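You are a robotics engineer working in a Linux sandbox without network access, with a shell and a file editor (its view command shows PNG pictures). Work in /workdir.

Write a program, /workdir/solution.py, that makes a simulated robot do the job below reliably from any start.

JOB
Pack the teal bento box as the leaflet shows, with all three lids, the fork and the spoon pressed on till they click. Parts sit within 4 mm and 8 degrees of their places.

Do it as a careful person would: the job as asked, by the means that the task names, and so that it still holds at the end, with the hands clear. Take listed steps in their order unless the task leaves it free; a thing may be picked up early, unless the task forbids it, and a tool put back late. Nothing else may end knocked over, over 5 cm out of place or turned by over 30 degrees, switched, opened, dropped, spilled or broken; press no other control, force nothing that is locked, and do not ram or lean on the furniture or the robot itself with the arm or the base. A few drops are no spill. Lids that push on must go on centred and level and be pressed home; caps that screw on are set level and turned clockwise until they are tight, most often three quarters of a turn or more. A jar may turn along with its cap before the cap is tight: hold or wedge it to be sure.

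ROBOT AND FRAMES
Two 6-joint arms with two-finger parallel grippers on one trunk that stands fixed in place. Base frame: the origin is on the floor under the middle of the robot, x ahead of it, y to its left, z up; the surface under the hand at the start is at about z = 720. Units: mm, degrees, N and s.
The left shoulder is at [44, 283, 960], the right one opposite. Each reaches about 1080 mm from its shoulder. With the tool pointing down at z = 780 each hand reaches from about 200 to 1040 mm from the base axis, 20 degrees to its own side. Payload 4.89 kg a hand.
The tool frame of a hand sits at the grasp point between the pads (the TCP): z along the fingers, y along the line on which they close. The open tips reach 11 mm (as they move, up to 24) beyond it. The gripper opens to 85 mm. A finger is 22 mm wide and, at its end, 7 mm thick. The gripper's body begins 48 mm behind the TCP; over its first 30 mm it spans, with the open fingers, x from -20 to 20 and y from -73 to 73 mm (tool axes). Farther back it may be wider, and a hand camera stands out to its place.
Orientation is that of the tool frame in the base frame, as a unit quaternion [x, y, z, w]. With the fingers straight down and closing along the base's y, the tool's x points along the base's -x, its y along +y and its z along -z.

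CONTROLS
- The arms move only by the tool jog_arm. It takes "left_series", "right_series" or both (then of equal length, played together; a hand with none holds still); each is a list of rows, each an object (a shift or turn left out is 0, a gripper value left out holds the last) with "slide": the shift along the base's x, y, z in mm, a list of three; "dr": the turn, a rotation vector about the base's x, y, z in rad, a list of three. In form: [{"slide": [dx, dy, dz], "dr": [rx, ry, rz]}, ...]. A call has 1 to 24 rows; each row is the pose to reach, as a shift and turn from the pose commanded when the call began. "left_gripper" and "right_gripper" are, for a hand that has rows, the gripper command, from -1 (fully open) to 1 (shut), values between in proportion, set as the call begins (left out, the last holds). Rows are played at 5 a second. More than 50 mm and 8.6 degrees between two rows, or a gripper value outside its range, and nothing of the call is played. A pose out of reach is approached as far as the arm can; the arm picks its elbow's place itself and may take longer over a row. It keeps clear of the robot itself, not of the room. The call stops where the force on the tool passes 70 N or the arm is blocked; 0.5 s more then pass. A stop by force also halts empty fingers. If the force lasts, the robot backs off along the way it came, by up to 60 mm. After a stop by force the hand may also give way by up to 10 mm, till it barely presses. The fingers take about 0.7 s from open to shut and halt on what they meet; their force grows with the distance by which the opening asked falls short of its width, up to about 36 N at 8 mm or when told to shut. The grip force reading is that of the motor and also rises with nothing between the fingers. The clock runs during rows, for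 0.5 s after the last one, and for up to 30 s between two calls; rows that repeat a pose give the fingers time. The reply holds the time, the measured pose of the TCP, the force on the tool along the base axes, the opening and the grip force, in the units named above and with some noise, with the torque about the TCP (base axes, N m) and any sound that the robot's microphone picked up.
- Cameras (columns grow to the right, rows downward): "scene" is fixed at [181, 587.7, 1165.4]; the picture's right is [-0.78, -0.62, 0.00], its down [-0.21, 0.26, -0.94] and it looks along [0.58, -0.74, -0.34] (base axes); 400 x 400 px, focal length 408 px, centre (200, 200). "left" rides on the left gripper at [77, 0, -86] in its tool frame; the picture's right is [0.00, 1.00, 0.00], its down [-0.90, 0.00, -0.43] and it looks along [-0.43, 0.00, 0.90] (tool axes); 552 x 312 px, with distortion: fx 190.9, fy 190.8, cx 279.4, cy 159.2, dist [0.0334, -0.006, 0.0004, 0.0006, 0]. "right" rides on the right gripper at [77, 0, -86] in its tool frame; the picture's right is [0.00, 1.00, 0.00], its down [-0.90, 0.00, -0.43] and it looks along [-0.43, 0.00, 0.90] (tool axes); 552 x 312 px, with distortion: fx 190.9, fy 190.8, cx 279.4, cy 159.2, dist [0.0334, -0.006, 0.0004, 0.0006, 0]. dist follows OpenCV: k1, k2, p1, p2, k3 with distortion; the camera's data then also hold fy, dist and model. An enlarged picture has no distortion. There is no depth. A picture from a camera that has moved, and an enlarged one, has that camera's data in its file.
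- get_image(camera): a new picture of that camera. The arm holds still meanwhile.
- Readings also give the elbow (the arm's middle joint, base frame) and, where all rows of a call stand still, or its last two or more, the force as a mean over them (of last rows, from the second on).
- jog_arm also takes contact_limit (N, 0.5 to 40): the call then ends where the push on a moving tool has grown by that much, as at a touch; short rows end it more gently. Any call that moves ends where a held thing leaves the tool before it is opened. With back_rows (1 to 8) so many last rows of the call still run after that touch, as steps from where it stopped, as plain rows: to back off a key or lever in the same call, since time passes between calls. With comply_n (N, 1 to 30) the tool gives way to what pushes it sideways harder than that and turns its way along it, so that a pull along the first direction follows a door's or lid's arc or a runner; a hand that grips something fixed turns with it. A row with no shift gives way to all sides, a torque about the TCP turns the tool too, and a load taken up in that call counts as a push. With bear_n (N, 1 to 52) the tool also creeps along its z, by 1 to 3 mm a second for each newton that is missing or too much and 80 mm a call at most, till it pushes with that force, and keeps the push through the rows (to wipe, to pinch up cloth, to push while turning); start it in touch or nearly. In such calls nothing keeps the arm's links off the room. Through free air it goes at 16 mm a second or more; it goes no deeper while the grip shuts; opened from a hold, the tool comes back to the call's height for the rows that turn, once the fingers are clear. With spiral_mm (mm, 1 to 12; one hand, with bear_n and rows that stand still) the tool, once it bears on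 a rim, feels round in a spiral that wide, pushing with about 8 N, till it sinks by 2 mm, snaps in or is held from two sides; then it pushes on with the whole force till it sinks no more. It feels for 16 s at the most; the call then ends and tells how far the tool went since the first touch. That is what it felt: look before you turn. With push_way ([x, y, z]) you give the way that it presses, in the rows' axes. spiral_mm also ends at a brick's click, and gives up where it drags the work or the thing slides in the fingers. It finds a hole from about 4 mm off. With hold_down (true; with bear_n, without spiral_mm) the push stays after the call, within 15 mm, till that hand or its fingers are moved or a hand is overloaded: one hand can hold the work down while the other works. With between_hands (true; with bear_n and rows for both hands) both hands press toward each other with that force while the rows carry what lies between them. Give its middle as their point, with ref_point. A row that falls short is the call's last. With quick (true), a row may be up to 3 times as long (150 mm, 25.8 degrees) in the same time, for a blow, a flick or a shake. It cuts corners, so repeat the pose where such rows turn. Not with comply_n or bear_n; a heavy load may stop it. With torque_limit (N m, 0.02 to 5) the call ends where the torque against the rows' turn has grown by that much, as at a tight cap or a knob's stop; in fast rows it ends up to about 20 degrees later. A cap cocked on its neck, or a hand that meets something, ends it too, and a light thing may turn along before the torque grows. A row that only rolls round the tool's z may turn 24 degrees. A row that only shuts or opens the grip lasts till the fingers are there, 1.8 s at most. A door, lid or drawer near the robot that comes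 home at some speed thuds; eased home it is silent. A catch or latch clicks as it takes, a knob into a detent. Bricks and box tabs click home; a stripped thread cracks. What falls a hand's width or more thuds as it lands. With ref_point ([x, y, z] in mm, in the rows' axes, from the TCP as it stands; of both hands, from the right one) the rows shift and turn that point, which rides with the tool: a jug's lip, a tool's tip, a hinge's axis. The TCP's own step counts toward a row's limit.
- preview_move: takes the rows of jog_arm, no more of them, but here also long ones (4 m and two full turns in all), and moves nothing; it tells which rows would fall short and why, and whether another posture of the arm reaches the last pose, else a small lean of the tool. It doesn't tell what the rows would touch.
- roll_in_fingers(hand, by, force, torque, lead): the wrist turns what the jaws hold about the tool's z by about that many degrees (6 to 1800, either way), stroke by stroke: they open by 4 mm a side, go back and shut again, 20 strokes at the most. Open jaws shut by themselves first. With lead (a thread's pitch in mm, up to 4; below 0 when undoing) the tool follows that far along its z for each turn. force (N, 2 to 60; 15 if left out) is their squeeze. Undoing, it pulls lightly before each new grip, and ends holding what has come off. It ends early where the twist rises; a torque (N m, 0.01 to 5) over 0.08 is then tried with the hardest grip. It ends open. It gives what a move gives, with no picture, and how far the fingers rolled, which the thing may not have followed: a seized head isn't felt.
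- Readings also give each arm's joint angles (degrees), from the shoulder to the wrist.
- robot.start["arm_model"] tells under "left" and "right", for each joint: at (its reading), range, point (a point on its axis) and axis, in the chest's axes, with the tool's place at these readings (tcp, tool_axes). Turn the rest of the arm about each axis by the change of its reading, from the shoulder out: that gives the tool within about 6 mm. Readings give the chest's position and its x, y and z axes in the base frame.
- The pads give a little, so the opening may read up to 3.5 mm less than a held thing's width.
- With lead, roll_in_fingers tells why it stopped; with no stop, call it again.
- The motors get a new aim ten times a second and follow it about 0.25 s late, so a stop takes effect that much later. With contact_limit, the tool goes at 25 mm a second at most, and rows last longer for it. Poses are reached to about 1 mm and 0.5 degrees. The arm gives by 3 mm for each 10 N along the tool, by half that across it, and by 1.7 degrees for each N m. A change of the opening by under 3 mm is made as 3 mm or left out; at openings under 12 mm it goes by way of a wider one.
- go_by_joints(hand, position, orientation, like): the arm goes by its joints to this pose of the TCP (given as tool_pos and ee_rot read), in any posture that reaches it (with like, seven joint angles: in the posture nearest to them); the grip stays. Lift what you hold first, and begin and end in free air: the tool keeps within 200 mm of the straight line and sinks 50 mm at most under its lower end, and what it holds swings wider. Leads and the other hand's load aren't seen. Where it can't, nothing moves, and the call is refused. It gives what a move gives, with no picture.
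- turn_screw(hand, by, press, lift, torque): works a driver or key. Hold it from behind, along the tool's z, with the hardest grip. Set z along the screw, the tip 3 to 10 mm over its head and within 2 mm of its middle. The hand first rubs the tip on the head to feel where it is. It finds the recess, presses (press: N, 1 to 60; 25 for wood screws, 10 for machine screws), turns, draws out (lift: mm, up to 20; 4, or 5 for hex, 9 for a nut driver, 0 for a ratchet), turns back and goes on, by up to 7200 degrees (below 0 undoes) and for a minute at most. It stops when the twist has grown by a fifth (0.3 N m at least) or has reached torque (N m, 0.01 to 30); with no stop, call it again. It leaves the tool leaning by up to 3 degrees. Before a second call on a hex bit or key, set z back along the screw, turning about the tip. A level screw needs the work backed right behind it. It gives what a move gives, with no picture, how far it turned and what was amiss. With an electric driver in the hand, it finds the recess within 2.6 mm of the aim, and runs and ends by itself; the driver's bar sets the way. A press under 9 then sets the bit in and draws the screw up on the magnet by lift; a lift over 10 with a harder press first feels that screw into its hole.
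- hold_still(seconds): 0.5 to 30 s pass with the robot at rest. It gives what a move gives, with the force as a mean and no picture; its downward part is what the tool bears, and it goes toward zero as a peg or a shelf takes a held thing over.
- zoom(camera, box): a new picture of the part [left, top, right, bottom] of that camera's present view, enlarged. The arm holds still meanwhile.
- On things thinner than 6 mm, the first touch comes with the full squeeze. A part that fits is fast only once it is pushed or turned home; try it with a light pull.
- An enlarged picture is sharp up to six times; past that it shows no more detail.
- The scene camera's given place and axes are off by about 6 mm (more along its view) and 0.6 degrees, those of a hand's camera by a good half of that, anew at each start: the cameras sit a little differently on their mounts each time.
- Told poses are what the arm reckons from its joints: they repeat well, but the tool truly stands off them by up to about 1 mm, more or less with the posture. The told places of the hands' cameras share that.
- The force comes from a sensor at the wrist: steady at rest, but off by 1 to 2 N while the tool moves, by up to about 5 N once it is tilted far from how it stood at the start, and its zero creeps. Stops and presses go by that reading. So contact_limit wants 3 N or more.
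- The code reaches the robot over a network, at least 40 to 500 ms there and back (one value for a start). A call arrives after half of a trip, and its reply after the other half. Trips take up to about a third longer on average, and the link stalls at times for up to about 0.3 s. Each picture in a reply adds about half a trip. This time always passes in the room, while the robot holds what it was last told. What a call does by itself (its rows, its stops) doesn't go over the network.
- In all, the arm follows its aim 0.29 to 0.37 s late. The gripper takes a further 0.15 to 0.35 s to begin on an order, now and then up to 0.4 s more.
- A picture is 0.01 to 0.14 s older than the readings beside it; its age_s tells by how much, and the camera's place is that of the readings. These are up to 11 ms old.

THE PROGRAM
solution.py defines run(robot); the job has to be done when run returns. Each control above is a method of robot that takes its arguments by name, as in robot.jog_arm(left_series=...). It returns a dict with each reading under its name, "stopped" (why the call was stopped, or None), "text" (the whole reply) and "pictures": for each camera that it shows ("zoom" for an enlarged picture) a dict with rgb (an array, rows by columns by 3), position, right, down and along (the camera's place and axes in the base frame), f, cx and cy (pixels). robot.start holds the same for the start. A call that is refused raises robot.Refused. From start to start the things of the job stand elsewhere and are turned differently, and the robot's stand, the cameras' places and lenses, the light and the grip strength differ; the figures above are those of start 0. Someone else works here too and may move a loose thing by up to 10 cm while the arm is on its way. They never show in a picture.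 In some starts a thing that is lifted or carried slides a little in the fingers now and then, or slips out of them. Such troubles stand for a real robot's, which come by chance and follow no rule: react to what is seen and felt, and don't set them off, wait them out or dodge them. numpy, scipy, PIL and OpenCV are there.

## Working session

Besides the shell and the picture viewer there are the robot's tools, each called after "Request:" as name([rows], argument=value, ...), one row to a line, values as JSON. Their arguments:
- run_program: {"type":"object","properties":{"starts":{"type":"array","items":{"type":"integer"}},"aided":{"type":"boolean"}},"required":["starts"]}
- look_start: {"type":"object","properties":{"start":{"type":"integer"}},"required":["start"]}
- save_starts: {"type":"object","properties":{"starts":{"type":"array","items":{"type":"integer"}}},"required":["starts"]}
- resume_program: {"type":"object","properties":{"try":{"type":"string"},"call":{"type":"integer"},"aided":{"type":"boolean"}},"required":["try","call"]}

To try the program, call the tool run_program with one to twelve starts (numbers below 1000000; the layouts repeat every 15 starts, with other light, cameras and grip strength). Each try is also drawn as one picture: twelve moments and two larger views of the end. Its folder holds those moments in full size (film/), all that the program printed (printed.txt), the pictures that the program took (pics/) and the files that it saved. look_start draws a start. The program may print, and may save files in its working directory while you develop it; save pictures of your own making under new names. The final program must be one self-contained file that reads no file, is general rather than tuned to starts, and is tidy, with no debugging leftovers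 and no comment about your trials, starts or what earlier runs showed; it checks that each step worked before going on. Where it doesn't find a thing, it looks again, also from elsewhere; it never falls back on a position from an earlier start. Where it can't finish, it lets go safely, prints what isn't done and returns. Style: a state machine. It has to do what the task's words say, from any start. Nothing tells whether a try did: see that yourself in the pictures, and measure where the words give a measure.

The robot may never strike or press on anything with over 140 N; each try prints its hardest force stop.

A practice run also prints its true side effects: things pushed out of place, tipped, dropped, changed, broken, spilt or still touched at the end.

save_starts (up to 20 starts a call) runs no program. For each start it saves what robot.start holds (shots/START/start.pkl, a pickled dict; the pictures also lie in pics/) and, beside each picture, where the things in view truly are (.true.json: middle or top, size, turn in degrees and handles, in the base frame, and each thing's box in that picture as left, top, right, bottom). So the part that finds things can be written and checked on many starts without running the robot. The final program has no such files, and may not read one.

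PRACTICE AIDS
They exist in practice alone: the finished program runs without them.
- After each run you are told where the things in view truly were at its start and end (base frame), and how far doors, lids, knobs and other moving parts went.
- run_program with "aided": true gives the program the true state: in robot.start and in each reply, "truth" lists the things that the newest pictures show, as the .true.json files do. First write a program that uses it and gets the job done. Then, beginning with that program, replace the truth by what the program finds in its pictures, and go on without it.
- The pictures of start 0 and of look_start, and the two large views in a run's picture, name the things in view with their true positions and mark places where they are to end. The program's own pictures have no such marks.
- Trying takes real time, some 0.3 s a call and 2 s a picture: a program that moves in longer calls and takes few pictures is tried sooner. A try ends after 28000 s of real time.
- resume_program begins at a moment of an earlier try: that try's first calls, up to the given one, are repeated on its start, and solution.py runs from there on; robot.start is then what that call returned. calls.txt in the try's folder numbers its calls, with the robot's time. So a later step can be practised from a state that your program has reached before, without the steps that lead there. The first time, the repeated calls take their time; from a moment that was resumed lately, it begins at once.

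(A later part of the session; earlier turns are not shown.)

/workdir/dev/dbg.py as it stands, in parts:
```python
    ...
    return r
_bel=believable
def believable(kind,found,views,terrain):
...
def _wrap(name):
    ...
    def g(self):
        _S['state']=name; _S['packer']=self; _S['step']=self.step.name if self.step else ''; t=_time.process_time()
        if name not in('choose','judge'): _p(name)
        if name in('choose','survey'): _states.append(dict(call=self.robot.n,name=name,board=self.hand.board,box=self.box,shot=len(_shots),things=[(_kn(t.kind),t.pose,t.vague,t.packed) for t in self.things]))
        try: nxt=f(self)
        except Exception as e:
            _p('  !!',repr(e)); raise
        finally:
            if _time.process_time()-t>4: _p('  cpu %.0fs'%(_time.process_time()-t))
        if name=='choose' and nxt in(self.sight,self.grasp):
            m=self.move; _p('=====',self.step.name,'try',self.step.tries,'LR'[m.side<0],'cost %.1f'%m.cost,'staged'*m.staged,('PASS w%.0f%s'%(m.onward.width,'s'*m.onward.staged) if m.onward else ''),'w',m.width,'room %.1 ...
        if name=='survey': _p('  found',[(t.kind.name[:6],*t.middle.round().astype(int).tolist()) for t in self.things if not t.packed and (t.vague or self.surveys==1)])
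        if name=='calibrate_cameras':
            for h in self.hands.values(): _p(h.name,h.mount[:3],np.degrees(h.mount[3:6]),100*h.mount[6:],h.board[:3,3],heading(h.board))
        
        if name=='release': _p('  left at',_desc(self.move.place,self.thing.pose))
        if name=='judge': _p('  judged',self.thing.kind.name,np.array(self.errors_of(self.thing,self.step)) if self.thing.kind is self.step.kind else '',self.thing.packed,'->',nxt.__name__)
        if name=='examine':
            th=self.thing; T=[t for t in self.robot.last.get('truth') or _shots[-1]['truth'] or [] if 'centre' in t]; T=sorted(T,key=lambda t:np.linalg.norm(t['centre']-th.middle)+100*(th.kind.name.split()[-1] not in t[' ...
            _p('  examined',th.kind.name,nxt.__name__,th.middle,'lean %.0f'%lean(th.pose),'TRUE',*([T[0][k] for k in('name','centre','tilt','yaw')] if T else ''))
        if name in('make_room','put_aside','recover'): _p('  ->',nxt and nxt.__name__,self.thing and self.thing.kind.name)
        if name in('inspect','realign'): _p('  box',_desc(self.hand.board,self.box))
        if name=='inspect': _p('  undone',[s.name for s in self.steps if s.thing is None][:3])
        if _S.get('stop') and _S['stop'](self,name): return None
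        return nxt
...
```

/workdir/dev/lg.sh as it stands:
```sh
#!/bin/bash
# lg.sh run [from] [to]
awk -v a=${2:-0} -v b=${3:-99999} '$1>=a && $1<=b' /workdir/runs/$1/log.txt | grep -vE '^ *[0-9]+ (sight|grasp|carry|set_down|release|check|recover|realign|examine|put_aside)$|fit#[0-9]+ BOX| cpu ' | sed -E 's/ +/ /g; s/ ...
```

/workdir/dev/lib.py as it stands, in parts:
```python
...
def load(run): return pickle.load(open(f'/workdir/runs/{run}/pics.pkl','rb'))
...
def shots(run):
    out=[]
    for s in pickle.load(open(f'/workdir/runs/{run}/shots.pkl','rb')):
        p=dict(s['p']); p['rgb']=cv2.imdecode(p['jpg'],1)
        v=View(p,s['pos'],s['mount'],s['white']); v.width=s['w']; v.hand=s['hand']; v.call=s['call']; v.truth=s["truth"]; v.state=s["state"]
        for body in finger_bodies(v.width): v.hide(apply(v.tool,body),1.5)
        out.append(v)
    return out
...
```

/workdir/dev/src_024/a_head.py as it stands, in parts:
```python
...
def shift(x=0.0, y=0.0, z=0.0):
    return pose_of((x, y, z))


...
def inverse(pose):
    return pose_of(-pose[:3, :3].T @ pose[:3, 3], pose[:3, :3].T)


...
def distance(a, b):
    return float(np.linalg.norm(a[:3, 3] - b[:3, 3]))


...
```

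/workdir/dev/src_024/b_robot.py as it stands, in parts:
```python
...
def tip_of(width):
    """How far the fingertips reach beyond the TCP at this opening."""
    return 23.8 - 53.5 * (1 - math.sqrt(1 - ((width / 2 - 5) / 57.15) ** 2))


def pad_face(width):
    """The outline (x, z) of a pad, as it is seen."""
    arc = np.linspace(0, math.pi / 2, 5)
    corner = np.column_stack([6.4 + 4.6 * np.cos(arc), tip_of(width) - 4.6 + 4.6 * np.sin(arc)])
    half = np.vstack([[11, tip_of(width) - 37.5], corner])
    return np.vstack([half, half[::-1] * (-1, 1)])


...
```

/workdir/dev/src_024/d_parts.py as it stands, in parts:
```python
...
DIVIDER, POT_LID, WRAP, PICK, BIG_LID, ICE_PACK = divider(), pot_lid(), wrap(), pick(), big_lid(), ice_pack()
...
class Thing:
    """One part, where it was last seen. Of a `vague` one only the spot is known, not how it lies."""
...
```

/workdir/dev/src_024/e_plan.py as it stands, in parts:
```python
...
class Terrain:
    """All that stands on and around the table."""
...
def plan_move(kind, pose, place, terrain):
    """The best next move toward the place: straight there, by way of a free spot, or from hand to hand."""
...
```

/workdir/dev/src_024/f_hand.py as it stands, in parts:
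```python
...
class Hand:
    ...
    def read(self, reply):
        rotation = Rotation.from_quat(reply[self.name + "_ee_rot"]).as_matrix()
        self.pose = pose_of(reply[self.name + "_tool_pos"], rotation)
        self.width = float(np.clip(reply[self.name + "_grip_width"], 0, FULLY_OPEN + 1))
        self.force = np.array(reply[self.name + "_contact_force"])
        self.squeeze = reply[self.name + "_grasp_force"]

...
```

View /tmp/m.png

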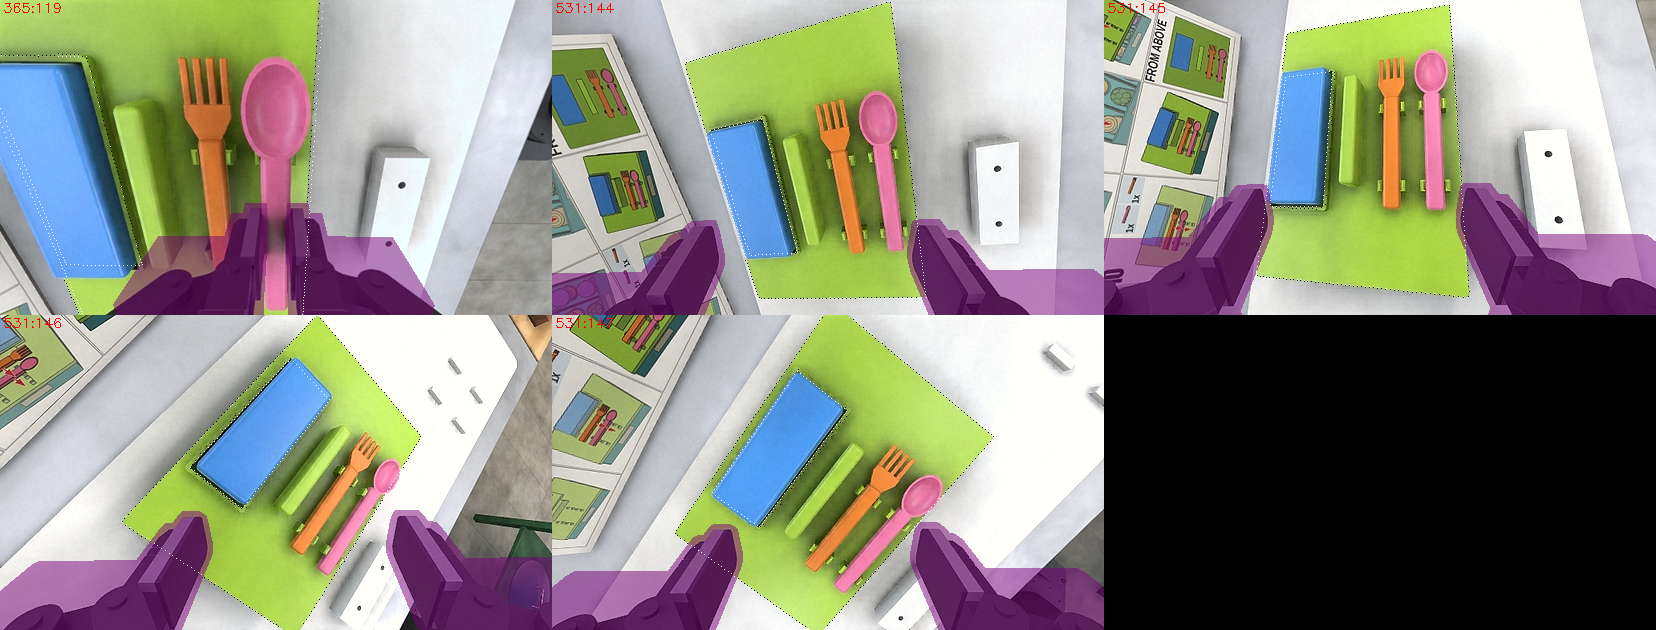

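```bash
cd /workdir && cat > /tmp/b.py <<'E'
import sys,re; sys.path.insert(0,'/workdir/dev')
from lib import *
R={}
for d in sorted(glob.glob('/workdir/runs/02[34]_*')):
    F=pickle.load(open(d+'/fits.pkl','rb'))
    for f in F:
        if f['state']=='carry' and f['kind'] in('BIG_LID','WRAP','PEPPER_POT','TOFU_POT') and not (f['kind']=='BIG_LID' and f['step']=='big lid') and ('lid' in f['step'] or 'pick' in f['step'] or f['kind']=='BIG_LID'):
            R.setdefault(f['kind'][:6]+f['step'][:3]*(f['kind']=='BIG_LID'),[]).append('%.0f/%.1f'%(100*f['match'],distance(f['start'],f['pose'])))
for k,v in R.items(): print(k,' '.join(v[:34]))
for d in sorted(glob.glob('/workdir/runs/024_*')):
    L=open(d+'/log.txt').read().split('\n'); st=''; o=[]
    for l in L:
        m=re.search(r'===== (.*) try',l)
        if m: st=m[1]
        if st=='big lid':
            if 'snap' in l: o.append('snap@'+re.search(r"limit.: (\d+)",l)[1] if 'limit' in l else 'snap')
            m=re.search(r'judged big lid \[(.*)\]',l)
            if m and float(m[1].split()[0])<9: o.append(m[1].split()[1])
    S=pickle.load(open(d+'/shots.pkl','rb')); print(d[-3:],o,[t['foot_top_z'] for t in S[-1]['truth'] if t['name'] in('green bento lid','purple pot lid','orange lunch fork','pink lunch spoon')])
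for r in (44,59,111,126,152,167):
    S=pickle.load(open(f'/workdir/runs/024_start{r}/states.pkl','rb')); L=open(f'/workdir/runs/024_start{r}/log.txt').read().split('\n')
    for l in L:
        if re.search('=====.* w 35',l):
            c=int(l.split()[0]); s=[s for s in S if s['name']=='choose' and s['call']<=c][-1]
            th=[Thing(globals()[k],p,v,pk) for k,p,v,pk in s['things']]; t=[t for t in th if t.kind is PICK and not t.packed][0]
            m=plan_move(PICK,t.pose,s['box']@shift(-37,75,16.2),Terrain(s['board'],s['box'],[o for o in th if o is not t]))
            x,_,z=inverse(m.grasp)[:3,3]; print(r,c,m.width,'x %.1f below %.1f margin %.1f'%(x,tip_of(35)-z,cv2.pointPolygonTest(pad_face(35).astype('f4'),(x,z),True)))
E
python /tmp/b.py
```

```text
PEPPER 55/0.8 84/0.3 78/0.3 15/0.0 86/1.3 43/0.1 48/0.3 85/0.6 90/0.6 68/1.1 80/0.4 15/0.2 67/0.3 85/0.6 81/0.6 0/0.0 87/0.7 77/1.5 86/0.7 0/0.0 78/0.3 82/1.2 79/0.4
TOFU_P 0/0.0 89/0.1 90/0.1 90/0.4 93/0.4 40/0.1 0/0.0 0/0.0 0/0.0 93/0.5 91/0.4 90/0.4 89/0.2 87/0.5 93/1.7 89/0.4 93/0.2 93/0.7 91/0.1 90/0.3 92/0.3 0/0.0 92/0.1 91/0.6 90/0.6 88/0.4 90/0.3
WRAP 98/0.6 74/0.8 100/0.3 67/0.2 100/1.9 66/0.1 99/0.2 45/0.7 94/0.8 98/0.7 97/0.7 79/1.3 53/0.5 100/0.3 67/0.2 75/0.4 58/1.2 100/0.7 54/0.8 89/0.6 72/0.8 97/0.4 71/1.1 94/1.5 70/1.3 100/0.2 100/0.2 98/0.8 98/0.1 79/1.0 97/1.2 63/0.4 78/0.1 51/0.6
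BIG_LIice 95/0.8 96/0.4 96/0.5 94/0.5 100/0.3 91/0.1 95/0.2 98/0.5 85/0.5 92/0.5 90/0.5 95/0.3 95/0.5 94/0.3 95/0.2 89/0.1 90/0.3 94/0.3 96/0.2 94/0.5 95/0.4
BIG_LIfor 60/0.2 51/0.6 63/2.2 50/1.3 72/0.9 71/0.7 68/0.1 69/2.6 68/0.8 89/0.4 65/2.4 68/0.7 55/0.7 56/1.1 59/0.0 71/2.3 60/0.4 71/0.6 77/1.5 71/0.4 64/1.6 41/0.8 59/1.0
BIG_LIspo 44/0.7 56/0.7 54/1.5 53/0.7 40/0.9 42/0.7 51/0.5 38/0.3 42/1.2 52/1.7 49/1.3 53/1.2 57/0.9 40/0.4 51/0.4 55/0.2 53/1.8 53/1.2 51/0.3 54/1.8 61/2.7 66/0.2 65/0.3 66/0.4 67/0.6 57/0.7
111 ['snap', '0.'] [[755.0, 765.0], [755.0, 765.0], [771.0, 806.0], [787.0, 796.0], [787.0, 796.0]]
126 ['0.', 'snap@38', '-1.5'] [[756.0, 766.0], [755.0, 765.0], [770.0, 805.0], [785.0, 794.0], [785.0, 794.0]]
152 ['snap', '-0.'] [[755.0, 765.0], [755.0, 765.0], [771.0, 806.0], [787.0, 796.0], [787.0, 796.0]]
167 ['-0.', 'snap@38', '-1.5'] [[755.0, 765.0], [755.0, 765.0], [770.0, 805.0], [785.0, 794.0], [785.0, 794.0]]
t37 ['0.', 'snap@38', '-1.3'] [[755.0, 765.0], [755.0, 765.0], [770.0, 805.0], [785.0, 794.0], [785.0, 794.0]]
t39 ['-0.', 'snap@38', '-1.6'] [[755.0, 765.0], [755.0, 765.0], [770.0, 805.0], [785.0, 794.0], [785.0, 794.0]]
t40 ['snap', '-0.'] [[755.0, 765.0], [755.0, 765.0], [771.0, 806.0], [787.0, 796.0], [787.0, 796.0]]
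t41 ['snap', '-0.'] [[755.0, 765.0], [755.0, 765.0], [771.0, 806.0], [787.0, 796.0], [787.0, 796.0]]
t42 ['snap', '-0.'] [[755.0, 765.0], [755.0, 765.0], [771.0, 806.0], [787.0, 796.0], [787.0, 796.0]]
t44 ['snap', '-0.'] [[755.0, 765.0], [755.0, 765.0], [771.0, 806.0], [787.0, 796.0], [787.0, 796.0]]
t54 ['0.', 'snap@38', '-2.'] [[755.0, 765.0], [755.0, 765.0], [770.0, 805.0], [785.0, 794.0], [785.0, 794.0]]
t59 ['snap', '0.'] [[755.0, 765.0], [755.0, 765.0], [771.0, 806.0], [787.0, 796.0], [787.0, 796.0]]
44 356 35 x 5.7 below 4.5 margin 4.5
59 298 35 x 5.7 below 4.5 margin 4.5
111 359 35 x 4.2 below 3.1 margin 3.1
126 302 35 x 2.6 below 1.5 margin 1.5
126 378 35 x -0.8 below 3.8 margin 3.8
152 294 35 x 2.6 below 1.5 margin 1.5
152 346 35 x 2.6 below 1.5 margin 1.5
167 333 35 x 2.6 below 1.5 margin 1.5
167 384 35 x -2.2 below 2.8 margin 2.8
```

```bash
cd /workdir && for d in runs/02[34]_*; do grep -B3 -A0 -E "believable .* False" $d/log.txt | awk -v r=${d:5} '/=====/{s=$0} /False/{print r, $0}' | sed -E 's/ +/ /g' | cut -c1-90; grep -E "examined" $d/log.txt | sed -E 's/ +/ /g; s/\.0//g' | cut -c1-130; done | sed 's/_start/-/; s/believable //; s/examined/   ex/' | head -70
```

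```text
023-22 415 big lid False m 0.01 share 0.96
 129    ex pepper pot judge [978.2 23.9 743.1] lean 0 TRUE pepper spread pot [978, 24, 743] 0 -112
 335    ex pick judge [691.3 -20.5 735.3] lean 90 TRUE red food pick [692, -20, 735] 88 -103
 444    ex big lid judge [ 908.1 -446.5 746.6] lean 0 TRUE green bento lid [908, -446, 746] 0 -89
 238    ex broccoli cup judge [781.4 162.3 747.1] lean 0 TRUE green broccoli cup [782, 162, 747] 0 160
 364    ex pick judge [632.1 -52.6 735.3] lean 90 TRUE red food pick [632, -52, 735] 88 -86
 246    ex carrot cup judge [808. 188.4 747. ] lean 0 TRUE yellow carrot cup [808, 189, 747] 0 -79
 310    ex broccoli cup judge [788.5 235.2 747. ] lean 0 TRUE green broccoli cup [788, 235, 747] 0 -77
 432    ex pick judge [907.5 40.1 735.3] lean 90 TRUE red food pick [908, 40, 735] 88 165
 461    ex pick judge [907.6 40. 735.3] lean 90 TRUE red food pick [908, 40, 735] 88 165
 489    ex pick judge [907.5 39.9 735.3] lean 90 TRUE red food pick [908, 40, 735] 88 165
023-30 225 wrap False m 0.00 share 0.00
 250    ex wrap judge [679. 78.7 742.1] lean 0 TRUE pinwheel wrap [679, 79, 742] 0 90
 272    ex wrap judge [727.4 81.7 741.8] lean 0 TRUE pinwheel wrap [728, 82, 742] 0 114
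 190    ex pot lid judge [997.5 39.4 732.3] lean 0 TRUE purple pot lid [998, 39, 734] 0 92
 341    ex pick judge [ 912.2 -320.7 734. ] lean 90 TRUE red food pick [912, -320, 735] 88 93
 378    ex pick judge [ 912.3 -320.7 734.4] lean 90 TRUE red food pick [912, -320, 735] 88 93
 556    ex big lid judge [ 899. -179.7 786.7] lean 0 TRUE green bento lid [899, -179, 788] 0 -90
 564    ex ice pack judge [ 948.3 -180. 789.1] lean 0 TRUE blue ice pack [947, -180, 790] 0 90
024-152 179 carrot cup False m 0.03 share 0.34
 205    ex carrot cup judge [773. 146. 747.] lean 0 TRUE yellow carrot cup [773, 146, 747] 0 -90
 333    ex pick judge [ 773. -163.3 734.5] lean 90 TRUE red food pick [773, -163, 735] 88 97
 379    ex pick judge [685.5 82.5 735.4] lean 90 TRUE red food pick [686, 82, 735] 88 -171
 421    ex pick judge [678.3 112.5 735.4] lean 90 TRUE red food pick [679, 113, 735] 88 -102
024-167 282 pick False m 0.06 share 0.00
 291    ex pick judge [ 659.3 -145.6 735.6] lean 90 TRUE red food pick [659, -146, 735] 88 80
 371    ex pick judge [ 773.4 -165.3 734.7] lean 90 TRUE red food pick [774, -165, 735] 88 93
024-37 207 carrot cup False m 0.00 share 0.02
 232    ex carrot cup judge [933.1 79.9 746.8] lean 0 TRUE yellow carrot cup [933, 79, 747] 0 -143
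 313    ex pick judge [692. -19.9 735.2] lean 90 TRUE red food pick [692, -20, 735] 88 -103
 503    ex ice pack judge [ 949. -130. 791.5] lean 0 TRUE blue ice pack [948, -129, 790] 0 -90
024-39 134 pot lid False m 0.00 share 0.00
 159    ex pot lid judge [790.5 331.8 733.7] lean 0 TRUE purple pot lid [791, 331, 734] 0 -108
 265    ex carrot cup judge [915.9 142.4 747. ] lean 0 TRUE yellow carrot cup [916, 141, 747] 0 -162
 353    ex pick judge [693.1 96.1 735.3] lean 90 TRUE red food pick [693, 95, 735] 88 102
 520    ex ice pack judge [693. -33.9 737.9] lean 0 TRUE blue ice pack [693, -35, 738] 0 -99
 346    ex big lid judge [ 943. -381.5 744.2] lean 3 TRUE green bento lid [943, -382, 745] 3 -160
 414    ex ice pack judge [ 837. -208.5 738. ] lean 0 TRUE blue ice pack [837, -209, 738] 0 173
 309    ex pick judge [ 694.3 -130.2 734.6] lean 90 TRUE red food pick [694, -130, 735] 88 -179
024-44 90 pepper pot False m 0.00 share 0.00
 116    ex pepper pot judge [856.1 264.6 743.2] lean 0 TRUE pepper spread pot [856, 265, 743] 0 -77
 284    ex wrap judge [720.2 207.2 741.8] lean 0 TRUE pinwheel wrap [721, 207, 742] 0 -23
024-59 158 pot lid False m 0.00 share 0.00
 184    ex pot lid judge [690.2 392.5 734. ] lean 0 TRUE purple pot lid [690, 393, 734] 0 -104
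```

```bash
cd /workdir && W=170 dev/lg.sh 024_start126 500 566 | grep -vE "^ *[0-9]+ [lr] |held" | cut -c1-150; echo; W=150 dev/lg.sh 024_start37 428 505 | grep -E "ICE|ice|box"; echo;  W=150 dev/lg.sh 024_start111 150 260 | grep -E "=====|!!|judged|make_room|->|cl8|undone"
```

```text
 500 fit#426 measure [145, 146] m 83 86 85 86 84 *84 sh 0.84 [867.1 -184.4 785.1] lean 0.0 d [0.5 -0.1 0.] rot [0. 0. 0.1]
 500 judged fork [1.2 0. 0.1] False -> choose
 500 inspect
 508 fit#452 BIG_LID [147, 148, 149, 150] m 0.75 sh 0.76 [898.7 -179.9 770.1] lean 0.0 d [0.5 2.6 -0.] rot [-0. 0. -0.]
 508 fit#453 ICE_PACK [147, 148, 149, 150] m 0.75 sh 0.98 [948. -180.1 781.1] lean 0.0 d [1.4 -0.9 0.] rot [-0. 0. -0.3]
 508 box [0. -0. 0.] rot [0. -0. -0.]
 508 undone ['fork', 'spoon']
 508 judged fork [1.2 0. 0.1] False -> choose
 508 ===== fork try 2 R cost 9.9 w 13 room 2.8 tilt 0 0 [867.1 -184.2 789.7]
 515 fit#460 BIG_LID [151] m 0.68 sh 0.28 [898.8 -183. 770.1] lean 0.0 d [0.6 -0.4 0.] rot [-0. -0. 0.1]
 520 left at [-0.2 -0.5 1.7] rot [-0.4 -0.1 -0.3]
 524 fit#466 measure [152, 153] m 90 89 90 90 90 *85 sh 0.84 [867. -184.4 785.1] lean 0.0 d [0.4 0.2 -1.7] rot [0.4 0.1 0.6]
 524 judged fork [0.3 -0. 0.3] False -> press
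 524 press
 532 fit#472 measure [154, 155] m 87 88 88 88 87 *87 sh 0.83 [866.9 -183.9 785.1] lean 0.0 d [-0.1 0.5 0.] rot [0. 0. -0.2]
 532 judged fork [0.2 0. 0.1] False -> press
 532 press
 540 fit#478 measure [156, 157] m 84 85 85 85 84 *84 sh 0.83 [867.5 -183.9 785.1] lean 0.0 d [0.5 -0. 0.] rot [0. 0. -0.]
 540 judged fork [0.7 -0. 0.] False -> choose
 540 inspect
 548 fit#504 BIG_LID [158, 159, 160, 161] m 0.76 sh 0.76 [899.4 -179.7 770.1] lean 0.0 d [0.6 3.2 -0.] rot [0. 0. -0.2]
 548 box [0. -0. 0.] rot [0. -0. -0.]
 548 undone ['big lid', 'ice pack', 'fork']
 556 search#2 [162, 163, 164, 165] m 0.74 fit#505
 556 examined big lid judge [899. -179.7 786.7] lean 0 TRUE green bento lid [899.0, -179.0, 788.0] 0 -90.0
 556 judged big lid [2. -2.5 0.1] True -> choose
 564 search#3 [166, 167, 168, 169] m 0.85 fit#564
 564 examined ice pack judge [948.3 -180. 789.1] lean 0 TRUE blue ice pack [947.0, -180.0, 790.0] 0 90.0
 564 judged ice pack [0.4 0. 0.1] True -> choose
 564 ===== fork try 3 R cost 9.0 w 13 room 3.4 tilt 0 0 [867.5 -183.7 789.7]

 435 believable ice pack True m 0.53 share 1.00
 435 judged ice pack [3.1 0. 0.] True -> choose
 495 fit#490 ICE_PACK [138, 139, 140, 141] m 1.00 sh 0.98 [949.1 -129.7 781.8] lean 0.0 d [0.8 -3.4 0.] rot [-0. 0. -0.2]
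 495 box [1. 0.5 -0.] rot [-0. -0. 0.]
 495 undone ['ice pack']
 503 examined ice pack judge [949. -130. 791.5] lean 0 TRUE blue ice pack [948.0, -129.0, 790.0] 0 -90.0
 503 judged ice pack [1.9 0.8 0.] True -> choose

 151 r cl8 [934.1 -252.4 779.4] F [0.5 0.5 2.8] w 52.6 28.3 row 20 : 
 157 judged pot lid [0.6 1.6 0.] False -> press
 165 judged pot lid [1.9 -0. 0.] True -> choose
 165 make_room
 165 -> survey pot lid
 190 judged pot lid [322. -27.1 0.] False -> choose
 190 ===== tofu pot's lid try 3 L cost 17.5 staged w 53.6 room 4.6 tilt 32 32 [997.5 39.4 732.3]
 205 judged pot lid [288.2 -26. 0.] False -> choose
 206 ===== tofu pot's lid try 4 R cost 7.9 w 53.6 room 14.0 tilt 0 0 [728.7 3.6 734.1]
 214 r cl8 [863.3 -252.9 783.2] F [0.1 0.5 2.] w 52.6 23.5 row 13 : 
 214 !! Blocked('the pot lid did not enter its seat')
 216 -> realign pot lid
 233 r cl8 [862.3 -254. 778.7] F [-0.2 0. 2.1] w 52.6 23.2 row 18 : 
 239 judged pot lid [0.9 2. 0.] False -> press
 247 judged pot lid [1.6 -0. 0.] True -> choose
 255 undone ['carrot cup', 'broccoli cup', 'back wrap']
 255 ===== carrot cup try 1 R cost 6.7 w 47.5 room 14.0 tilt 9 8 [762.2 192.7 750.9]
```

```bash
cd /workdir; wc -l src/*.py; ls dev
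```

```text
   134 src/a_head.py
   108 src/b_robot.py
   226 src/c_vision.py
   198 src/d_parts.py
   265 src/e_plan.py
   197 src/f_hand.py
   352 src/g_find.py
   529 src/h_task.py
  2009 total
audit.py
build.sh
colors.py
dbg.py
ed.py
g1.py
g2.py
g3.py
g4.py
g5.py
g6.py
g7.py
g8.py
h0.py
h1.py
leaf.py
leaf2.py
lg.sh
lib.py
m1.py
m2.py
m3.py
m4.py
m5.py
m6.py
mont.py
ortho.py
src_019
src_020
src_023
src_024
t1.py
t10.py
t2.py
t3.py
t4.py
t5.py
t6.py
t7.py
t8.py
t9.py
vf.py
x_grip.py
x_stop.py
```

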